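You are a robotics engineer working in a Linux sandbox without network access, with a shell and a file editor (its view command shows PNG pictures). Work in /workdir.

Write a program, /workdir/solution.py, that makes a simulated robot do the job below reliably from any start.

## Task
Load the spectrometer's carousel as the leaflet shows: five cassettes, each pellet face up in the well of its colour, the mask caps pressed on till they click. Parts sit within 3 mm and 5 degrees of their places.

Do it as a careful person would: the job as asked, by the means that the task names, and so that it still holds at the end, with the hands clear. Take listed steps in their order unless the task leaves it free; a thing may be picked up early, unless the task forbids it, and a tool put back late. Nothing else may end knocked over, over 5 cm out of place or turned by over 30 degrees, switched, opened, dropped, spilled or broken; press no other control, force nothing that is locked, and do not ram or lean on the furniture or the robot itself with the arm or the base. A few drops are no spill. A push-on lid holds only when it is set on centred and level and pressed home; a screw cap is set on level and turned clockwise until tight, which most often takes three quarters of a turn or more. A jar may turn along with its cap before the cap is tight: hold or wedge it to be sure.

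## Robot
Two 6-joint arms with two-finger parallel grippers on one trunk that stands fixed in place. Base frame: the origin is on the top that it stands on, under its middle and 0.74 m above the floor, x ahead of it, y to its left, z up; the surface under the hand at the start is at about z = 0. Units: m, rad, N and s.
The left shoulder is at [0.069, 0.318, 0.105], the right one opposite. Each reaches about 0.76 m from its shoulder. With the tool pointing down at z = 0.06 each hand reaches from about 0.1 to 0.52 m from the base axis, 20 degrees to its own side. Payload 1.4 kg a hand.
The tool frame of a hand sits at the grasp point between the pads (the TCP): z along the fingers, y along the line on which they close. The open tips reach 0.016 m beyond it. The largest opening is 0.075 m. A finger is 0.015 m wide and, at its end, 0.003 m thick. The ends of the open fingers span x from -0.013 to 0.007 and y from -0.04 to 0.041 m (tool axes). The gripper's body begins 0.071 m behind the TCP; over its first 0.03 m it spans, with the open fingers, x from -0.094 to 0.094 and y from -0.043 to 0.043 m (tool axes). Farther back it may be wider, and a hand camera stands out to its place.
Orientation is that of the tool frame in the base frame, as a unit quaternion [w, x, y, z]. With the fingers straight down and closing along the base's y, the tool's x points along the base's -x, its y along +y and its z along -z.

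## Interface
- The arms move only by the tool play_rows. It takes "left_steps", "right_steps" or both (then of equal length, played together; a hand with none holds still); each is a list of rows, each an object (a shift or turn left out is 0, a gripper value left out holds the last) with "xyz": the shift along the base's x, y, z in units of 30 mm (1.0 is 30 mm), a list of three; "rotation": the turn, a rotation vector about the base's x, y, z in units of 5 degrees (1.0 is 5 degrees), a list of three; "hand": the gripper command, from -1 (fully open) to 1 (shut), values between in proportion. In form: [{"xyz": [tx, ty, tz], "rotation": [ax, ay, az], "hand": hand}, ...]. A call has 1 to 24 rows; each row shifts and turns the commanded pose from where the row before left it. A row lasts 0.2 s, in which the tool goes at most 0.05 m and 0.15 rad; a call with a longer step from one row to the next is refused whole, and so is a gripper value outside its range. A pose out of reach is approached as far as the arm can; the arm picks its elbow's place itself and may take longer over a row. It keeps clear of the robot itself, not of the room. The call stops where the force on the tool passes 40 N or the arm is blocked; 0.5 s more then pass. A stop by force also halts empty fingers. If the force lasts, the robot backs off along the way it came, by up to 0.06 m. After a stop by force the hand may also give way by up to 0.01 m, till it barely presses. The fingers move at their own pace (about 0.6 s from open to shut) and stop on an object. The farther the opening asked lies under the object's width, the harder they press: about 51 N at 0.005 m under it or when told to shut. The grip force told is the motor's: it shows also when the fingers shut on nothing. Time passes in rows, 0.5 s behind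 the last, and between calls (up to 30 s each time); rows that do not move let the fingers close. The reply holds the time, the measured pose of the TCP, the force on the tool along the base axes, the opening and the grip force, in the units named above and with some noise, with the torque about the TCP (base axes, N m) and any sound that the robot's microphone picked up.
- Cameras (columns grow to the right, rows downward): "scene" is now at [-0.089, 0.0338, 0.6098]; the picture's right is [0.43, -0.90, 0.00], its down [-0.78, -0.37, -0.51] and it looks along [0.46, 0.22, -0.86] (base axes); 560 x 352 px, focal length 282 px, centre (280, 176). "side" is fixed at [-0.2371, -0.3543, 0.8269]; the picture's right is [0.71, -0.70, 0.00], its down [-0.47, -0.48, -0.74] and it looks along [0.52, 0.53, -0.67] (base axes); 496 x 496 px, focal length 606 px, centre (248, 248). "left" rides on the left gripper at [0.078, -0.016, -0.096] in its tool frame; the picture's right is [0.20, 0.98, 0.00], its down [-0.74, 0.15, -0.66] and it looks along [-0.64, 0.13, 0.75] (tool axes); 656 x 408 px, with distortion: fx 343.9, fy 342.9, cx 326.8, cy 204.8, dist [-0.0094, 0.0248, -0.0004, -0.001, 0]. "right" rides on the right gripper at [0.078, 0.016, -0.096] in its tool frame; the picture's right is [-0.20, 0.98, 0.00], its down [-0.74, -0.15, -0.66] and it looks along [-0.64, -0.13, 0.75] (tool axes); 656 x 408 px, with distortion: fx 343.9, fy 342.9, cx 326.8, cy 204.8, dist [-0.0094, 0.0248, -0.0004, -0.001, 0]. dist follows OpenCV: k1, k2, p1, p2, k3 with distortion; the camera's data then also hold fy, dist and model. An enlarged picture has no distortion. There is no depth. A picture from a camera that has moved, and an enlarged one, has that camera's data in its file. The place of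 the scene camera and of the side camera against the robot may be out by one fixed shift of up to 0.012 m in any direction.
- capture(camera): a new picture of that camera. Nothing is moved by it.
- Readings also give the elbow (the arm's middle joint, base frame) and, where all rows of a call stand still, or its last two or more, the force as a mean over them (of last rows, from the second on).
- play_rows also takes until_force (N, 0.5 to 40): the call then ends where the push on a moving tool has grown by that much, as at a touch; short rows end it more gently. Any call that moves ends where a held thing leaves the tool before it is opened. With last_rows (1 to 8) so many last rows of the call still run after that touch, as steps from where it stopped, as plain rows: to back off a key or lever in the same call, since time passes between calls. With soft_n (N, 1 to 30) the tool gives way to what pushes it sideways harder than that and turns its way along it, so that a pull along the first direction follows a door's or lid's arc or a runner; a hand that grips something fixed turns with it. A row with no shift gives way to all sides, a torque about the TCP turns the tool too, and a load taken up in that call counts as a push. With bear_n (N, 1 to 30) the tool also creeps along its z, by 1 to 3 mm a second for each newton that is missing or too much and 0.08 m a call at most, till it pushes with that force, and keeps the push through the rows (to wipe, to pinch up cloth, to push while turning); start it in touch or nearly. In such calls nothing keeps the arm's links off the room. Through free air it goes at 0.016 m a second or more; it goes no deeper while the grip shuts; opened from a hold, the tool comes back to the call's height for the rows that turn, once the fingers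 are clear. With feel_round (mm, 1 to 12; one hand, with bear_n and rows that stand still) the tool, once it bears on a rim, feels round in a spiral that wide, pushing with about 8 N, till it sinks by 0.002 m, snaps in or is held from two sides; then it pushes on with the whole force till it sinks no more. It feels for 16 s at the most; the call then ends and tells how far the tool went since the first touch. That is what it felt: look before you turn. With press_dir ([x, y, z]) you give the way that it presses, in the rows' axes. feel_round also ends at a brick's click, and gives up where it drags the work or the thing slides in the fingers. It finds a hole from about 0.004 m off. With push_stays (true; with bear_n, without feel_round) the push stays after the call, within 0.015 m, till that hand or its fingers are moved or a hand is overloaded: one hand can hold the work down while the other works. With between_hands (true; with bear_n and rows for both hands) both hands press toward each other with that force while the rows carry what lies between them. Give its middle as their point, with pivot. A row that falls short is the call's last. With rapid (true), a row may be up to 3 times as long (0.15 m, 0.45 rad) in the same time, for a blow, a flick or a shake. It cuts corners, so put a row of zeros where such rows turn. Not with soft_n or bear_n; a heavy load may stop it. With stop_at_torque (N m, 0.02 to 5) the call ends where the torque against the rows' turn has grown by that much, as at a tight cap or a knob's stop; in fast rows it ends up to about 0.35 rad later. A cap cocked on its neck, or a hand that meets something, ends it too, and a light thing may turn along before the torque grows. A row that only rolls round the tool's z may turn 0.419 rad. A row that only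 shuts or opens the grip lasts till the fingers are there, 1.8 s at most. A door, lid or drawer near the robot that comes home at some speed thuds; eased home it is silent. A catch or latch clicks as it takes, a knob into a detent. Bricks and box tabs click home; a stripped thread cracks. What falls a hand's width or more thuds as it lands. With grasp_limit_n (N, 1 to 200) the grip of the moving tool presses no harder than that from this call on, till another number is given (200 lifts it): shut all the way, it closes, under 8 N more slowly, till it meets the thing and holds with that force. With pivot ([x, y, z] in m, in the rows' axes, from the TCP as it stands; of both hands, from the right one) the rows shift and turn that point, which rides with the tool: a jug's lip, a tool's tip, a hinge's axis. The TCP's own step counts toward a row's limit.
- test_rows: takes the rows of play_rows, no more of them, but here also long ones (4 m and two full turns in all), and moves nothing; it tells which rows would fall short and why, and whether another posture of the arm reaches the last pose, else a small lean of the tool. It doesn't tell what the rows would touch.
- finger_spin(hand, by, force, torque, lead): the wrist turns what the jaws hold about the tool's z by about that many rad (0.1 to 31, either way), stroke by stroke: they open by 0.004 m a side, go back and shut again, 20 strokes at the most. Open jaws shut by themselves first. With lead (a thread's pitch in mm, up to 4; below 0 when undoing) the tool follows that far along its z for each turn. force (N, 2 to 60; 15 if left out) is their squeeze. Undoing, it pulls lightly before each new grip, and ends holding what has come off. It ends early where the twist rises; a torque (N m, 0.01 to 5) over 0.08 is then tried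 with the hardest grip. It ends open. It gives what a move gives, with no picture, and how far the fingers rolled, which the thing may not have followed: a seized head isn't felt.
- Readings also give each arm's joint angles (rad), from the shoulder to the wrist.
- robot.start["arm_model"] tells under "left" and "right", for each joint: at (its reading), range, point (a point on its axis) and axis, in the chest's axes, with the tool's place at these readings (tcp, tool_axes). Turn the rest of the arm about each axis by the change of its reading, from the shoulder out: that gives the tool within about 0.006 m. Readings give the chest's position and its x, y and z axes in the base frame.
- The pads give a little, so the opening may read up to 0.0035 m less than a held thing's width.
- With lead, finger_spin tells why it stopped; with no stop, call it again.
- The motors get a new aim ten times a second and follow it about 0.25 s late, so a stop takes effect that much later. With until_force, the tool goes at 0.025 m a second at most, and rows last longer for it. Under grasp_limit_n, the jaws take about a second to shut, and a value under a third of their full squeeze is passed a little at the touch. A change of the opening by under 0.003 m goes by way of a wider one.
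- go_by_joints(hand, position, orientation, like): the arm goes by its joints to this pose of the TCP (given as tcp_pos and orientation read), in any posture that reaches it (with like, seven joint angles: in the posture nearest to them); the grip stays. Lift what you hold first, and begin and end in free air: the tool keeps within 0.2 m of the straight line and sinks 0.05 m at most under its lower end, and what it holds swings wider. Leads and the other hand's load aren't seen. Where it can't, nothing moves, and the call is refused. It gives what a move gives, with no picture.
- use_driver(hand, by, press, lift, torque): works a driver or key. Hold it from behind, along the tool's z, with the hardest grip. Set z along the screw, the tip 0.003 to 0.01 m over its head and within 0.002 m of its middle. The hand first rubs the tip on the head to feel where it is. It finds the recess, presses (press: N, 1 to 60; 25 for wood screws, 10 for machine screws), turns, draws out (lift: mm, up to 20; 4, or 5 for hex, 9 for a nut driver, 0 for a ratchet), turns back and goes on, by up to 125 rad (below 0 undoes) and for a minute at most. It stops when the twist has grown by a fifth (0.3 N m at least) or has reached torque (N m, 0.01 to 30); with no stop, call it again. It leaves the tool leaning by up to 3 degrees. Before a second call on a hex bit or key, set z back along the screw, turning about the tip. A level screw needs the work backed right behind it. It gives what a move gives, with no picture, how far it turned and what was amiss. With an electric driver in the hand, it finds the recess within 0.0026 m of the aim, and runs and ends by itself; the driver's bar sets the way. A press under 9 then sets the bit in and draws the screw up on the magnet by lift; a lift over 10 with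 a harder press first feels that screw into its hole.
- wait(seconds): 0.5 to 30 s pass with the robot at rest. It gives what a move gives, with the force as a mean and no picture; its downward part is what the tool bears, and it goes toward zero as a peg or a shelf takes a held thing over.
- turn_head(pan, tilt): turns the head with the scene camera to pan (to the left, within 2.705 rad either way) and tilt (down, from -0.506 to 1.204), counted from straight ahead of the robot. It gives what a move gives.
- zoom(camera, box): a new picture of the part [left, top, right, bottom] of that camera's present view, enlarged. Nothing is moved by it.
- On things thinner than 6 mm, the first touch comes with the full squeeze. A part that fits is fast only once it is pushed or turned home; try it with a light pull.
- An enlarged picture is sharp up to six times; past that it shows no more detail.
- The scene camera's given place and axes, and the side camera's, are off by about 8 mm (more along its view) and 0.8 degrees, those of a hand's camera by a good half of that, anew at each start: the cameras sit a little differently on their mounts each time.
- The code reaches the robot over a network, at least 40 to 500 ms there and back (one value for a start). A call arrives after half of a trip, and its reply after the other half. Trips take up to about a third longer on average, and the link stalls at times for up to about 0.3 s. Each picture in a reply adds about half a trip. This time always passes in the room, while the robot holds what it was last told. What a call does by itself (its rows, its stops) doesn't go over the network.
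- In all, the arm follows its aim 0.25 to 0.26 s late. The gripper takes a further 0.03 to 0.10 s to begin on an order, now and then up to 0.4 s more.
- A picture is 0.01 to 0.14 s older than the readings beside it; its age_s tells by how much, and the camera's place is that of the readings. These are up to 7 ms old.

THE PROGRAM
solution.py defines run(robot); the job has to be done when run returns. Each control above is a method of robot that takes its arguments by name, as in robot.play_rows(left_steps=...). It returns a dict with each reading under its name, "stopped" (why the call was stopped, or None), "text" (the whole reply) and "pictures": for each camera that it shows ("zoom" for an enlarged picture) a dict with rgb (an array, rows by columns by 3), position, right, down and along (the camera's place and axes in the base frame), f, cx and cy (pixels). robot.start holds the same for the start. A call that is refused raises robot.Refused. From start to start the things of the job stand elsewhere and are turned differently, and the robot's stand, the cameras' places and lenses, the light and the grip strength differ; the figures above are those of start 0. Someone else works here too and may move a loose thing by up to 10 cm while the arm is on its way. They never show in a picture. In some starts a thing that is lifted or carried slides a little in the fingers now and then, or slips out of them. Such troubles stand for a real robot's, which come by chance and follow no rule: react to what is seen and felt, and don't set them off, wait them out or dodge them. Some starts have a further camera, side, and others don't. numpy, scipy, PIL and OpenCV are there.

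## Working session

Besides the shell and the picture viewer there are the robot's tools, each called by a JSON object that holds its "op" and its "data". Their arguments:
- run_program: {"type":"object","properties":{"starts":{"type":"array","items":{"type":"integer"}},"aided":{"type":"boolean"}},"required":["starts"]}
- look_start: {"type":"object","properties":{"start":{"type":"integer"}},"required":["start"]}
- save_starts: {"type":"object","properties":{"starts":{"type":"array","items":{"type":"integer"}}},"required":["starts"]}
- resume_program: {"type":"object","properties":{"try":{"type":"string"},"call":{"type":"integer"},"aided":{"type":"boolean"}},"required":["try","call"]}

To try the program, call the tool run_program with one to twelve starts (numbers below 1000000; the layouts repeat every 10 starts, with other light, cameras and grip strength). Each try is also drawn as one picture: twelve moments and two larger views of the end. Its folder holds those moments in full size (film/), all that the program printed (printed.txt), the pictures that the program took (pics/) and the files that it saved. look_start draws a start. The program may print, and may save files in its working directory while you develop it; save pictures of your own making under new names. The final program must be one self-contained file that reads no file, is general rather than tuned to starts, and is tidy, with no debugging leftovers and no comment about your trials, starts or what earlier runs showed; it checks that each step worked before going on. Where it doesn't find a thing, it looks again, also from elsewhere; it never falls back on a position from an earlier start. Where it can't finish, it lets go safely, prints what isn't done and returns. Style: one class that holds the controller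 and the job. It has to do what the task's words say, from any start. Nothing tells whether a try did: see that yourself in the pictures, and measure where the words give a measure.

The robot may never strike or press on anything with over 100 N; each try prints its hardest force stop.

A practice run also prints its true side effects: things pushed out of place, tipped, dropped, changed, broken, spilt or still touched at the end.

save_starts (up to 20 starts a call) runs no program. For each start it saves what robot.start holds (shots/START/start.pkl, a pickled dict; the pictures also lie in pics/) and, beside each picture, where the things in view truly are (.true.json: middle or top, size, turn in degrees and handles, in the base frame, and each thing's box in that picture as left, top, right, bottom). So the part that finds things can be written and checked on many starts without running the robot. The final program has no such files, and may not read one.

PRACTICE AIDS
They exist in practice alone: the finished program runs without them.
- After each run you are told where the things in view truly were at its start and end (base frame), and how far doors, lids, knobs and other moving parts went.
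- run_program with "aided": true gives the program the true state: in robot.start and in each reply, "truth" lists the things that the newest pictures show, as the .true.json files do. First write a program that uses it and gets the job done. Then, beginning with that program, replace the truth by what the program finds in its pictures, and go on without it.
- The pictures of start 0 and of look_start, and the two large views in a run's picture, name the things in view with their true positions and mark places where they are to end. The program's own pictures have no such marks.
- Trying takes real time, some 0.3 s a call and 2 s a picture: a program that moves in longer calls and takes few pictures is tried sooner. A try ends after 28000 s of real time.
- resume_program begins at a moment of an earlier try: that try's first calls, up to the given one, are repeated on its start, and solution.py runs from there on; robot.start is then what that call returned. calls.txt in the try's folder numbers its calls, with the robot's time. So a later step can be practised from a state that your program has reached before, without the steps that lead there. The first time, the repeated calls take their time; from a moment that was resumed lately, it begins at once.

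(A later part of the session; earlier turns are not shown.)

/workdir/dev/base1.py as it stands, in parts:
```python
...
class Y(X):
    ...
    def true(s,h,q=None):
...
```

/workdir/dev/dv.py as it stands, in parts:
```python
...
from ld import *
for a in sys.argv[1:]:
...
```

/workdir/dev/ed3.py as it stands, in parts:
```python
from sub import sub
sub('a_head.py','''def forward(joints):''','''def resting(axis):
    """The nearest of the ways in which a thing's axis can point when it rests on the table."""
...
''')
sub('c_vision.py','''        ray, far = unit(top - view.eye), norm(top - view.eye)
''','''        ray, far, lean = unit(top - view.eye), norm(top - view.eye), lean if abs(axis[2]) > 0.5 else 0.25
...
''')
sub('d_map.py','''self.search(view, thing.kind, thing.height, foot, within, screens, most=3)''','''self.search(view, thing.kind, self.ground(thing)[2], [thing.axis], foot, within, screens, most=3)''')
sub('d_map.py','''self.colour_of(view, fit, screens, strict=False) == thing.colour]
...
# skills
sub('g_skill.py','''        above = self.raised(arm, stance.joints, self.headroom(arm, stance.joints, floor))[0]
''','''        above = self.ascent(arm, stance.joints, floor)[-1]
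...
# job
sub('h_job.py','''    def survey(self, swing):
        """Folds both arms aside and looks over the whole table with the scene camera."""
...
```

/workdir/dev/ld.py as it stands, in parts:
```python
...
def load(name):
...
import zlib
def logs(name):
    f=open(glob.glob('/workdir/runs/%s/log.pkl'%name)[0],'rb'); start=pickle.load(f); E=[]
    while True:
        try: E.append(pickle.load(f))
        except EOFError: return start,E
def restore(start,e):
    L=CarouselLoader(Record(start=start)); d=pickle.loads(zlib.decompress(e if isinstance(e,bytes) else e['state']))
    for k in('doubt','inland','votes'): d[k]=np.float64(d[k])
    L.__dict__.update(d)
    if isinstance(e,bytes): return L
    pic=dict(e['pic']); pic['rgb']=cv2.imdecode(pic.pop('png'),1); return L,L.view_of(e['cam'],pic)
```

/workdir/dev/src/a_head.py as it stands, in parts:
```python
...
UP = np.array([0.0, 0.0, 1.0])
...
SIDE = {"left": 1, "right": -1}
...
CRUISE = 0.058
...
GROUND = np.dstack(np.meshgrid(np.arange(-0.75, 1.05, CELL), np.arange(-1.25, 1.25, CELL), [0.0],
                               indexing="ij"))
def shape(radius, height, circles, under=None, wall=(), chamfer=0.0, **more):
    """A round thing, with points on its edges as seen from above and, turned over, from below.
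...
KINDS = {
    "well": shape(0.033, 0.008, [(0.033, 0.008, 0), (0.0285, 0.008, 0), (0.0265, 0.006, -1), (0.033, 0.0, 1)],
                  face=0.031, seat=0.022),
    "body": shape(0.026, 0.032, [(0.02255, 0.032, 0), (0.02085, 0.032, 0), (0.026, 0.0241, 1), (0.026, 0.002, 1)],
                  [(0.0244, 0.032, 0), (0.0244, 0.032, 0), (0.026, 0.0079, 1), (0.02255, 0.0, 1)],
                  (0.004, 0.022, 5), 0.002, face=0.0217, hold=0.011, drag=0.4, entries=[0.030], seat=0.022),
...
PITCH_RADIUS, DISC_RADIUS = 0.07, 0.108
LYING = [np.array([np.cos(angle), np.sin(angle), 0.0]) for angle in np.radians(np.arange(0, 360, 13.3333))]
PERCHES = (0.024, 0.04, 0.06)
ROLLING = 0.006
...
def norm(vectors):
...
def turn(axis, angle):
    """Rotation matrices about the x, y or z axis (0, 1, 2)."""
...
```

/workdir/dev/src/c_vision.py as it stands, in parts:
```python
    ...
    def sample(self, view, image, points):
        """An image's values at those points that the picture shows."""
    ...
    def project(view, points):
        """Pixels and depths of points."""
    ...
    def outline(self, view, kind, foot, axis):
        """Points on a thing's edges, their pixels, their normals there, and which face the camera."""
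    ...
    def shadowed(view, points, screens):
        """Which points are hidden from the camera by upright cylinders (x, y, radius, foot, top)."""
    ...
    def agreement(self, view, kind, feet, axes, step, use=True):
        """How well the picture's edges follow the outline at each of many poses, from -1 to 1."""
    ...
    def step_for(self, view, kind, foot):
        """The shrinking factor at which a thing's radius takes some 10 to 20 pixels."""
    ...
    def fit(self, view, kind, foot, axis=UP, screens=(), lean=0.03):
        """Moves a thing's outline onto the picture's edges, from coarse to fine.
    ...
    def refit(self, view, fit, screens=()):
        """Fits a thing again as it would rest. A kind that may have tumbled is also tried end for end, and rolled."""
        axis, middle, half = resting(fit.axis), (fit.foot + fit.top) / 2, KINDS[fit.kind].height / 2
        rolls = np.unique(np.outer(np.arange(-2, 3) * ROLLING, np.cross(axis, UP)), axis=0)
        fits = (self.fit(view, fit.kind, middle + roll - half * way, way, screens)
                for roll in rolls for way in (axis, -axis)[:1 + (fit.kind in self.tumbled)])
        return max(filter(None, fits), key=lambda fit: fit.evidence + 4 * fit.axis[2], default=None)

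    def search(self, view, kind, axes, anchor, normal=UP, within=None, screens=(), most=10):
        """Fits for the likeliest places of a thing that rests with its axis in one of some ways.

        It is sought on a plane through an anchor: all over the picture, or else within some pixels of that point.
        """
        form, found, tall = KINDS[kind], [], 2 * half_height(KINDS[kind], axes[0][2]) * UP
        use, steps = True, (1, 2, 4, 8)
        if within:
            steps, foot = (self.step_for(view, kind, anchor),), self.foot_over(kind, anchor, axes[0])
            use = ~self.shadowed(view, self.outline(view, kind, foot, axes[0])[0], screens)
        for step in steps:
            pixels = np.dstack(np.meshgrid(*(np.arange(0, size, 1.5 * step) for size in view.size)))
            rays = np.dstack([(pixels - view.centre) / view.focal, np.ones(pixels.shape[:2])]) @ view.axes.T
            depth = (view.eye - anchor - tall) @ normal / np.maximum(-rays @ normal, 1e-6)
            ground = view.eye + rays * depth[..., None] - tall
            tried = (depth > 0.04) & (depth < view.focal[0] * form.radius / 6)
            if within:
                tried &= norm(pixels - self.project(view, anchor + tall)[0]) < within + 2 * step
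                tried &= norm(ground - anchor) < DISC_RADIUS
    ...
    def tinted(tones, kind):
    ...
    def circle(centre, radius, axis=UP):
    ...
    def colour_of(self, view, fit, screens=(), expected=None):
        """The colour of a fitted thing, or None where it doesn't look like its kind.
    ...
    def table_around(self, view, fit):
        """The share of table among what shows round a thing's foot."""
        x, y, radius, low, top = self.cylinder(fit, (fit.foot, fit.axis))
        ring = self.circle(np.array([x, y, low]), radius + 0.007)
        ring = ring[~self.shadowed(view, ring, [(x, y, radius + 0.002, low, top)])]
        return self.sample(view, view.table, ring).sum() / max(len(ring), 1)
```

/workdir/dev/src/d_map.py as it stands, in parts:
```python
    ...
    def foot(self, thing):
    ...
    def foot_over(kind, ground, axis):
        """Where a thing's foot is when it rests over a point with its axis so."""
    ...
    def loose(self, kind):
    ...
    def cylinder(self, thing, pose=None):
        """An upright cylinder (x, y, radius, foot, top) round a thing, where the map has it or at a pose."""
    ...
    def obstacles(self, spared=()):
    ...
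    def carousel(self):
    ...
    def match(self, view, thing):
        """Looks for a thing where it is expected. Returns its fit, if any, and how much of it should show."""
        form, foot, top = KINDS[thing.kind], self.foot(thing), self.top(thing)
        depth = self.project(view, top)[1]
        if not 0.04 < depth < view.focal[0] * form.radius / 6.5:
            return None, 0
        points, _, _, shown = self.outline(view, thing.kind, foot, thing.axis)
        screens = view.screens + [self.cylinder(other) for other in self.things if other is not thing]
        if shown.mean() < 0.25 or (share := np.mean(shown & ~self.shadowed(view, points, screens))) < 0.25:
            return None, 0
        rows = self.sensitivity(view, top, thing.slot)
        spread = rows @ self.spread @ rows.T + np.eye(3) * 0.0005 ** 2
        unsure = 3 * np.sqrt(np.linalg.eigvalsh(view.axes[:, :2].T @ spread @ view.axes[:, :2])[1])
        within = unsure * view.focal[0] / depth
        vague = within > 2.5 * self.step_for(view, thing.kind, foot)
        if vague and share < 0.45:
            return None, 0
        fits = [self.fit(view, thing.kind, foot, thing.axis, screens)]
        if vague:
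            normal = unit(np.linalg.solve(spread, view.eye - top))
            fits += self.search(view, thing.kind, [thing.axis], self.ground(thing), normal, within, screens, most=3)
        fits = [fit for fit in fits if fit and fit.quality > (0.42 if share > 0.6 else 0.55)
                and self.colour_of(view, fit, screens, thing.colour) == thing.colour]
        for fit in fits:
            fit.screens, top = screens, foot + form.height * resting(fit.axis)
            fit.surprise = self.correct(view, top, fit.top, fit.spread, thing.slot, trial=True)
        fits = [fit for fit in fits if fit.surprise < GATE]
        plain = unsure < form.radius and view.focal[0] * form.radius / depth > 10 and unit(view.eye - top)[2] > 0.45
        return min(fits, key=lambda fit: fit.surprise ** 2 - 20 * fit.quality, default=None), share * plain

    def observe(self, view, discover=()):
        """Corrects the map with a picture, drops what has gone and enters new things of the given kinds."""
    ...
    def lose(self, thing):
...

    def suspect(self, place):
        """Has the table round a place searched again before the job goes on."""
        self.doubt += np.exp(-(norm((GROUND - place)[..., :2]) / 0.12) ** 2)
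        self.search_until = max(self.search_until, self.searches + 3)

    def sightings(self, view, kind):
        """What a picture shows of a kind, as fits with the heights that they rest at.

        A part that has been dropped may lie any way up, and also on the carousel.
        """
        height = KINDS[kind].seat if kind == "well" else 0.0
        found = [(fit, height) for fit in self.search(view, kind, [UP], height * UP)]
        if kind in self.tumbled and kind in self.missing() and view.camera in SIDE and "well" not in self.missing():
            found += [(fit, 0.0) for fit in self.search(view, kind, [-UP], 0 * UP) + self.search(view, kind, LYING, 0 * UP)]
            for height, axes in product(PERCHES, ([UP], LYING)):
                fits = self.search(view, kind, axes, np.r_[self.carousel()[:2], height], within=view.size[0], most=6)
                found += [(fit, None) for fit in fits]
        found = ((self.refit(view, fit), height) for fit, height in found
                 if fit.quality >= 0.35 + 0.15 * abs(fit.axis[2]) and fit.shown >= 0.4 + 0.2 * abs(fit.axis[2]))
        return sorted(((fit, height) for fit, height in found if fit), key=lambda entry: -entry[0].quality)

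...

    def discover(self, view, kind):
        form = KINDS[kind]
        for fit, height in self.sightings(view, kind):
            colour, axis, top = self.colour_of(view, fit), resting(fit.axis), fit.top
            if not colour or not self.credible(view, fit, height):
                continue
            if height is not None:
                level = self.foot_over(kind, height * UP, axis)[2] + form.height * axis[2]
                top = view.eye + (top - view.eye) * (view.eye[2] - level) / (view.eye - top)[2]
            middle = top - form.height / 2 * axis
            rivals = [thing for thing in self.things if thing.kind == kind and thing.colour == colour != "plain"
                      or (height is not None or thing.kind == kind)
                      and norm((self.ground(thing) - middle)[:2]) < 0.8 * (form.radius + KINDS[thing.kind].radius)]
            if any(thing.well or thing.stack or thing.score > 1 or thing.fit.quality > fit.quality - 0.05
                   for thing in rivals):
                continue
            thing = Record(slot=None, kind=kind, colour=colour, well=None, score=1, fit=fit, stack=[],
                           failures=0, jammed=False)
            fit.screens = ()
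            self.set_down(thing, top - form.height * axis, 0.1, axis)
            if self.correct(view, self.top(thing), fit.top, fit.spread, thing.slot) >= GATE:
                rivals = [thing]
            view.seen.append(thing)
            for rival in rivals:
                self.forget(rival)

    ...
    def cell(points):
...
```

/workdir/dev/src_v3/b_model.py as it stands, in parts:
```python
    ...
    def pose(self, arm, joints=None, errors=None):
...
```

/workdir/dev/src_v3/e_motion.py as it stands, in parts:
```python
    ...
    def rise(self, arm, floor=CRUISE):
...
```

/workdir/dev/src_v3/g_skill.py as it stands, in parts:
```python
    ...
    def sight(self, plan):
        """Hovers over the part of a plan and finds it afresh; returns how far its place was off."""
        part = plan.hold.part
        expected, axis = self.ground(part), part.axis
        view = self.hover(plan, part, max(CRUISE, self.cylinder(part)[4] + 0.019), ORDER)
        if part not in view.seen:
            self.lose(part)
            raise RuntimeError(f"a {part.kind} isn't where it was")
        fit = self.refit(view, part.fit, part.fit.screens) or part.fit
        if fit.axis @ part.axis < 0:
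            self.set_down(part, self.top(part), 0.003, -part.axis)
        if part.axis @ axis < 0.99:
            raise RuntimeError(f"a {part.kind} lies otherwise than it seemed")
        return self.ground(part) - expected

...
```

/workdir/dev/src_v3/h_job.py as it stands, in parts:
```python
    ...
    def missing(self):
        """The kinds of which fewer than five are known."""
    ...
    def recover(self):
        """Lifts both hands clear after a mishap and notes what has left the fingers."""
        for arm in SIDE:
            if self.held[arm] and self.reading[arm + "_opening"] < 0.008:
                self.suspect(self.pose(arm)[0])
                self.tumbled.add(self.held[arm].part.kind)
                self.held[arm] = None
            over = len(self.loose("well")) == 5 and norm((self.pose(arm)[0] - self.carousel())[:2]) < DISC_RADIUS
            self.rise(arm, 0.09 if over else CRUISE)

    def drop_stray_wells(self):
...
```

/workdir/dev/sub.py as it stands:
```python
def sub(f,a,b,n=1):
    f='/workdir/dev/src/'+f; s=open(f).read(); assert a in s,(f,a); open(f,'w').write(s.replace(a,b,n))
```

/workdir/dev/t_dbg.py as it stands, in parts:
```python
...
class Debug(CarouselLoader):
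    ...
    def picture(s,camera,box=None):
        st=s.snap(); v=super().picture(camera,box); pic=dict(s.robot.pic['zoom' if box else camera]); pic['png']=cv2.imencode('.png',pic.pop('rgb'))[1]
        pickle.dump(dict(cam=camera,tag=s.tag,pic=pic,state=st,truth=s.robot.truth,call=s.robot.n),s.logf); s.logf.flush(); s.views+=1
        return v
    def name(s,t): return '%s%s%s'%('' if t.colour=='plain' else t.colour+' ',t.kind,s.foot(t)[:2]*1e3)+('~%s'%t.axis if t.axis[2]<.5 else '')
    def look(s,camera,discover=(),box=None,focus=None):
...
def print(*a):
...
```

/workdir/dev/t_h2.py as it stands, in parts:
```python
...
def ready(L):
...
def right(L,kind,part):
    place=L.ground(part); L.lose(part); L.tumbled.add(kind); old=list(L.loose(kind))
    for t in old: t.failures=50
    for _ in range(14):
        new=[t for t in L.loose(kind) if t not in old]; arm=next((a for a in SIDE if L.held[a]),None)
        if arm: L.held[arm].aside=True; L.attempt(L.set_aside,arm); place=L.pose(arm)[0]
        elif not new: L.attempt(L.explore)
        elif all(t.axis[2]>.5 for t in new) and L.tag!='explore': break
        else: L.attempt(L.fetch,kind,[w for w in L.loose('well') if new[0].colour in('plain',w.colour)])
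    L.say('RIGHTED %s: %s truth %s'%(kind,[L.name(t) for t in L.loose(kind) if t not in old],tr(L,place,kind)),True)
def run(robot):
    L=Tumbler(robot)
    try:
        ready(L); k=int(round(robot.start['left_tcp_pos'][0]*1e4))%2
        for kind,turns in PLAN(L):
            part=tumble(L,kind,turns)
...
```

View /tmp/a.png

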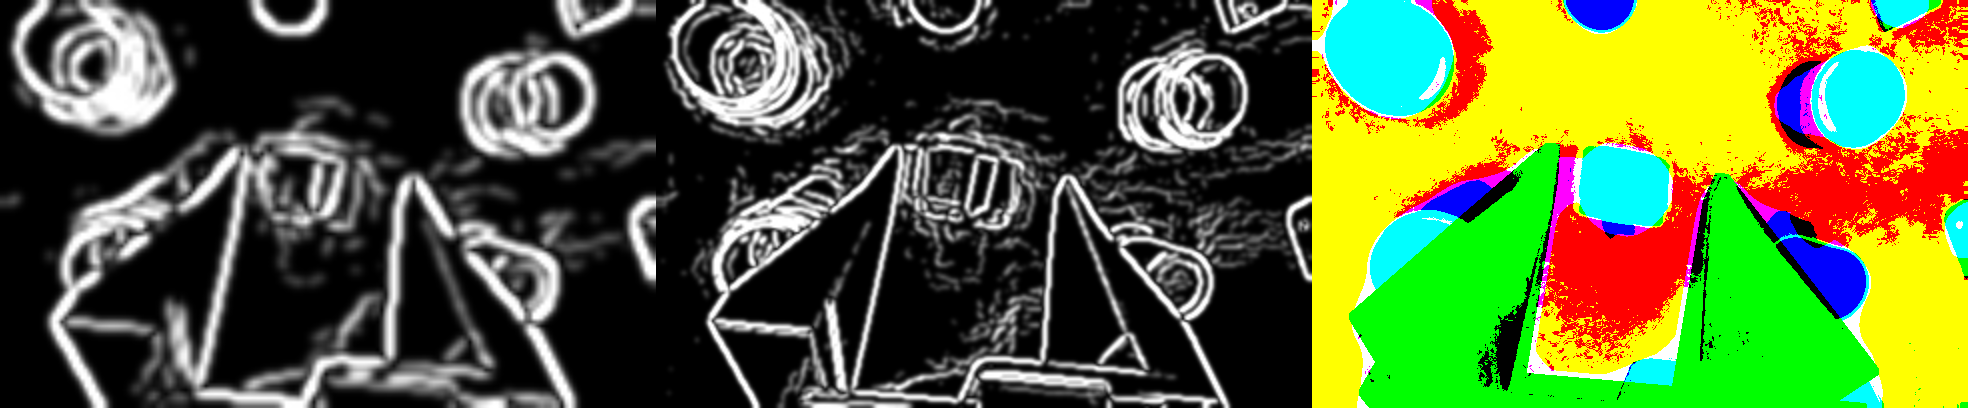

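```bash
cd /workdir/dev; export OMP_NUM_THREADS=1 OPENBLAS_NUM_THREADS=1; cat > t1.py <<'E'
from ld import *
start,E=logs('029_start10'); L,v=restore(start,E[17]); L.observe(v); t=[t for t in L.things if t.axis[2]<.5][0]
top=[(0.02255, 0.032, 0), (0.02085, 0.032, 0), (0.026, 0.0241, 1), (0.026, 0.002, 1)]
side=np.cross(t.axis,UP); foot=L.foot(t); np.set_printoptions(precision=2)
for under in([(0.0244, 0.032, 0), (0.0244, 0.032, 0), (0.026, 0.0079, 1), (0.02255, 0.0, 1)],[(0.026, 0.03, 0), (0.0244, 0.032, 0), (0.026, 0.0079, 1), (0.02255, 0.0, 1)]):
    KINDS['body'].edges=shape(0.026,0.032,top,under,(0.004, 0.022, 5), 0.002).edges
    for b in(-.003,0,.003,.006):
        print(b,[(lambda f:'%.2f %d %s'%(f.quality,f.evidence,np.round(((f.foot-foot)@np.c_[side,t.axis,UP])*1e3)))(L.fit(v,'body',foot+a*side+b*t.axis,t.axis)) for a in(-.008,-.004,0,.004,.008)])
E
python t1.py
```

```text
-0.003 ['0.26 -29 [-2. -3.  8.]', '0.25 -31 [-2. -2.  5.]', '0.30 -25 [ 3. -3.  2.]', '0.30 -25 [ 8. -3.  8.]', '0.31 -23 [ 6. -1.  2.]']
0 ['0.36 -17 [-3. -1.  5.]', '0.28 -27 [-3. -2.  6.]', '0.34 -19 [ 3. -2.  3.]', '0.36 -17 [ 3. -2.  3.]', '0.30 -25 [ 5.  1. -1.]']
0.003 ['0.41 -11 [-7.  3.  3.]', '0.52 3 [-3.  6. -0.]', '0.82 39 [1. 5. 1.]', '0.84 41 [1. 5. 1.]', '0.51 1 [ 5.  6. -1.]']
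0.006 ['0.56 7 [-3.  3.  3.]', '0.49 -1 [-3.  6. -1.]', '0.82 39 [1. 5. 1.]', '0.49 -1 [ 5.  6. -1.]', '0.46 -5 [ 5.  6. -1.]']
-0.003 ['0.31 -23 [-1. -2.  1.]', '0.26 -29 [-3. -3. -0.]', '0.34 -19 [ 1. -2. -0.]', '0.36 -17 [10. -0.  5.]', '0.29 -48 [ 8. -3. 10.]']
0 ['0.34 -19 [-10.   2.   3.]', '0.46 -5 [-3.  4.  2.]', '0.75 31 [1. 5. 1.]', '0.33 -21 [-3.  4. -4.]', '0.36 -17 [ 5.  1. 10.]']
0.003 ['0.33 -21 [-10.   3.  -0.]', '0.54 5 [-3.  4.  4.]', '0.74 29 [1. 5. 1.]', '0.75 31 [1. 5. 1.]', '0.41 -11 [ 5.  6. -1.]']
0.006 ['0.52 3 [-3.  4.  4.]', '0.54 5 [-3.  6. -0.]', '0.77 33 [1. 5. 1.]', '0.52 3 [ 5.  6. -0.]', '0.51 1 [ 5.  6. -1.]']
```

```bash
cd /workdir/dev; export OMP_NUM_THREADS=1 OPENBLAS_NUM_THREADS=1; cat > t1.py <<'E'
from ld import *
start,E=logs('029_start10'); L,v=restore(start,E[17]); L.observe(v); t=[t for t in L.things if t.axis[2]<.5][0]
side=np.cross(t.axis,UP); foot=L.foot(t)+.005*t.axis+.001*side; np.set_printoptions(precision=2)
for step in(4,2):
    print(step,np.array([[L.agreement(v,'body',(foot+a*side+b*t.axis)[None],t.axis,step)[0] for a in np.arange(-6,7)*.002] for b in np.arange(-2,3)*.002]))
    print([round(L.agreement(v,'body',(foot+.016*(t.axis-turn(2,a)@t.axis))[None],turn(2,a)@t.axis,step)[0],2) for a in np.radians([-12,-8,-4,0,4,8,12])])
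E
python t1.py
```

```text
4 [[0.02 0.02 0.04 0.06 0.08 0.09 0.09 0.08 0.07 0.07 0.04 0.06 0.11]
 [0.08 0.09 0.11 0.14 0.16 0.19 0.18 0.17 0.13 0.12 0.09 0.08 0.14]
 [0.1  0.13 0.17 0.2  0.23 0.24 0.25 0.24 0.21 0.19 0.13 0.13 0.2 ]
 [0.07 0.08 0.12 0.15 0.15 0.17 0.18 0.15 0.15 0.15 0.1  0.1  0.14]
 [0.04 0.05 0.07 0.09 0.09 0.08 0.08 0.08 0.06 0.06 0.03 0.01 0.06]]
[np.float64(0.13), np.float64(0.19), np.float64(0.23), np.float64(0.25), np.float64(0.23), np.float64(0.18), np.float64(0.13)]
2 [[-0.    0.03  0.02  0.    0.03  0.    0.09  0.03  0.06  0.08  0.02 -0.01  0.01]
 [ 0.06  0.1   0.12  0.1   0.16  0.12  0.22  0.15  0.17  0.17  0.09  0.06  0.07]
 [ 0.13  0.16  0.22  0.26  0.32  0.31  0.42  0.35  0.3   0.29  0.17  0.15  0.16]
 [-0.    0.02  0.04  0.07  0.09  0.06  0.11  0.08  0.13  0.12  0.07  0.05  0.05]
 [ 0.    0.02  0.    0.04  0.02 -0.03  0.01 -0.04  0.02 -0.   -0.06 -0.06 -0.06]]
[np.float64(0.09), np.float64(0.18), np.float64(0.36), np.float64(0.42), np.float64(0.26), np.float64(0.11), np.float64(0.05)]
```

```bash
cd /workdir/dev; export OMP_NUM_THREADS=1 OPENBLAS_NUM_THREADS=1; python - <<'E'
from sub import sub
s=open('src/d_map.py').read()
a=s.index('    def sightings('); b=s.index('    def discover(')
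s=s[:a]+'''    def on_carousel(self, point):
        return len(self.loose("well")) == 5 and norm((point - self.carousel())[:2]) < DISC_RADIUS

    def strays(self, view, kind):
        """The places where patches of a part's size and colour, which nothing known accounts for, would lie."""
        form = KINDS[kind]
        mask = np.uint8(~view.table & (view.covered == 0) & (kind == "pellet" or self.tinted(view.tone, kind)))
        known = [self.cylinder(thing) for thing in self.things if thing.kind == kind]
        for x, y, radius, low, top in known if kind in ("support", "cap") else self.obstacles() + view.screens:
            pixels, depth = self.project(view, np.vstack([self.circle(np.array([x, y, z]), radius) for z in (low, top)]))
            if depth.min() > 0.02:
                cv2.fillConvexPoly(mask, cv2.convexHull(np.int32(pixels)), 0)
        *_, boxes, middles = cv2.connectedComponentsWithStats(cv2.morphologyEx(mask, cv2.MORPH_OPEN, np.ones((5, 5))))
        for (area, pixel), height in product(zip(boxes[1:, 4], middles[1:]), (0.0, *PERCHES)):
            ray = view.axes @ np.r_[(pixel - view.centre) / view.focal, 1]
            depth = (view.eye[2] - height - form.radius) / max(-ray[2], 1e-6)
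            ground = view.eye + depth * ray - form.radius * UP
            share = area * (depth / view.focal[0]) ** 2 / (form.radius * (2 * form.height + form.radius))
            if 0.25 < share < 2.2 and (self.on_carousel(ground) if height else self.inland[self.cell(ground)] < -0.02):
                yield ground, 0.01 * view.focal[0] / depth

    def sightings(self, view, kind):
        """What a picture shows of a kind, as fits, each with the height that it rests at if that is known.

        A part that has been dropped may lie any way up, and also on the carousel.
        """
        height = KINDS[kind].seat if kind == "well" else 0.0
        found = [(fit, height) for fit in self.search(view, kind, [UP], height * UP)]
        if kind in self.tumbled and kind in self.missing() and "well" not in self.missing():
            for ground, within in self.strays(view, kind):
                if view.camera in SIDE:
                    fits = self.search(view, kind, LYING, ground, within=within, most=3)
                    found += [(fit, None if ground[2] > 0.01 else 0.0) for fit in fits]
                else:
                    self.suspect(ground, 0.03)
            if view.camera in SIDE:
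                found += [(fit, 0.0) for fit in self.search(view, kind, [-UP], 0 * UP)]
                found += [(fit, None) for height in PERCHES for fit in self.search(
                    view, kind, [UP, -UP], np.r_[self.carousel()[:2], height], within=view.size[0], most=6)]
        found = ((self.refit(view, fit), height) for fit, height in found
                 if fit.quality >= 0.5 and fit.shown >= 0.35 + 0.25 * abs(fit.axis[2]))
        return sorted(((fit, height) for fit, height in found if fit), key=lambda entry: -entry[0].quality)

    def credible(self, view, fit, height):
        """Whether a fit is good enough for a new thing; the odder its pose, the more is asked of it."""
        x, y, _, low, _ = self.cylinder(fit, (fit.foot, fit.axis))
        ground, spare = np.array([x, y, low]), fit.quality - (0.63 if fit.kind == "pellet" else 0.54)
        if height is None:
            return spare > 0.16 and low > 0.016 and self.on_carousel(ground)
        if fit.axis[2] < 0.5 and (spare < 0.08 or self.inland[self.cell(ground)] > -0.02):
            return False
        return spare > 0 and (fit.kind == "well" or self.table_around(view, fit) > 0.25)

'''+s[b:]
open('src/d_map.py','w').write(s)
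sub('d_map.py','def suspect(self, place):','def suspect(self, place, radius=0.12):')
sub('d_map.py','(norm((GROUND - place)[..., :2]) / 0.12)','(norm((GROUND - place)[..., :2]) / radius)')
sub('d_map.py','''                           failures=0, jammed=False)''','''                           failures=0, jammed=False, fallen=kind in self.tumbled)''')
sub('d_map.py','''            fits += self.search(view, thing.kind, [thing.axis], self.ground(thing), normal, within, screens, most=3)
''','''            axes = np.unique(turn(2, np.radians([-12, -6, 0, 6, 12])) @ thing.axis, axis=0)
            fits += self.search(view, thing.kind, axes, self.ground(thing), normal, within, screens, most=3)
''')
sub('d_map.py','fit.quality > (0.42 if share > 0.6 else 0.55)','fit.quality > (0.42 if share > 0.6 and thing.axis[2] > 0.5 else 0.55)')
sub('c_vision.py','''            steps, foot = (self.step_for(view, kind, anchor),), self.foot_over(kind, anchor, axes[0])
            use = ~self.shadowed(view, self.outline(view, kind, foot, axes[0])[0], screens)
''','''            steps = (max(1, self.step_for(view, kind, anchor) // (1 if axes[0][2] else 2)),)
            use = ~self.shadowed(view, self.outline(view, kind, self.foot_over(kind, anchor, axes[0]), axes[0])[0], screens)
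''')
sub('c_vision.py','np.arange(-2, 3) * ROLLING','(-0.004, 0, 0.004)')
sub('a_head.py','np.arange(0, 360, 13.3333)','np.arange(0, 360, 8)')
sub('g_skill.py','''        fit = self.refit(view, part.fit, part.fit.screens) or part.fit
        if fit.axis @ part.axis < 0:
''','''        fit = part.fallen and self.refit(view, part.fit, part.fit.screens)
        if fit and fit.axis @ part.axis < 0:
''')
sub('c_vision.py','fit.evidence + 4 * fit.axis[2]','fit.evidence + 2 * fit.axis[2]')
sub('h_job.py','''            over = len(self.loose("well")) == 5 and norm((self.pose(arm)[0] - self.carousel())[:2]) < DISC_RADIUS
            self.rise(arm, 0.09 if over else CRUISE)
''','''            self.rise(arm, 0.09 if self.on_carousel(self.pose(arm)[0]) else CRUISE)
''')
E
python dv.py 029_start10:18,19,20,23,25,26:body 028_start19:18,20,21,22,24,25:support 028_start10:18,20,23,24,25:support | sed 's/array//g'
```

```text
029_start10 18 4.9s [] truth [(([211., 586.,  26.]), 90)]
029_start10 19 2.7s [] truth [(([211., 586.,  26.]), 90)]
029_start10 20 12.7s [] truth [(([211., 586.,  26.]), 90)]
029_start10 23 2.6s [(([ 31.4, 567.1,   0. ]), ([-0., -0., -1.]), 'q0.83')] truth [(([ 35., 562.,  16.]), 180)]
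029_start10 25 13.1s [(([ 31.6, 569.8,   0. ]), ([-0., -0., -1.]), 'q0.85')] truth [(([ 35., 562.,  16.]), 180)]
029_start10 26 1.2s [] truth [(([ 35., 562.,  16.]), 180)]
028_start19 18 7.6s [(([ 319.8, -342.9,   -0. ]), ([ 0., -1., -0.]), 'q0.94')] truth [(([ 323., -337.,   20.]), 90)]
028_start19 20 10.0s [(([ 323.5, -341.9,   -0. ]), ([ 0., -1., -0.]), 'q0.83')] truth [(([ 323., -337.,   20.]), 90)]
028_start19 21 5.0s [(([ 323.5, -342.7,   -0. ]), ([ 0., -1., -0.]), 'q0.87')] truth [(([ 323., -337.,   20.]), 90)]
028_start19 22 5.7s [(([ 324. , -341.7,   -0. ]), ([ 0., -1., -0.]), 'q0.88')] truth [(([ 323., -337.,   20.]), 90)]
028_start19 24 4.3s [(([ 323.8, -342. ,    0. ]), ([ 0., -1., -0.]), 'q0.71')] truth [(([ 323., -337.,   20.]), 90)]
028_start19 25 5.1s [(([ 323.8, -341.7,   -0. ]), ([ 0., -1., -0.]), 'q0.81')] truth [(([ 323., -337.,   20.]), 90)]
028_start10 18 3.8s [(([223.1, 583.8,  -0. ]), ([-0.8,  0.6,  0. ]), 'q0.94')] truth [(([224., 577.,  20.]), 90)]
028_start10 20 3.4s [(([223.2, 583.7,  -0. ]), ([-0.8,  0.6, -0. ]), 'q0.81')] truth [(([224., 577.,  20.]), 90)]
028_start10 23 1.1s [] truth [(([239., 542.,  20.]), 180)]
028_start10 24 2.6s [(([238.1, 548.4,   0. ]), ([-0., -0., -1.]), 'q0.78')] truth [(([239., 542.,  20.]), 180)]
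028_start10 25 3.0s [(([237.5, 548.5,   0. ]), ([-0., -0., -1.]), 'q0.78')] truth [(([239., 542.,  20.]), 180)]
```

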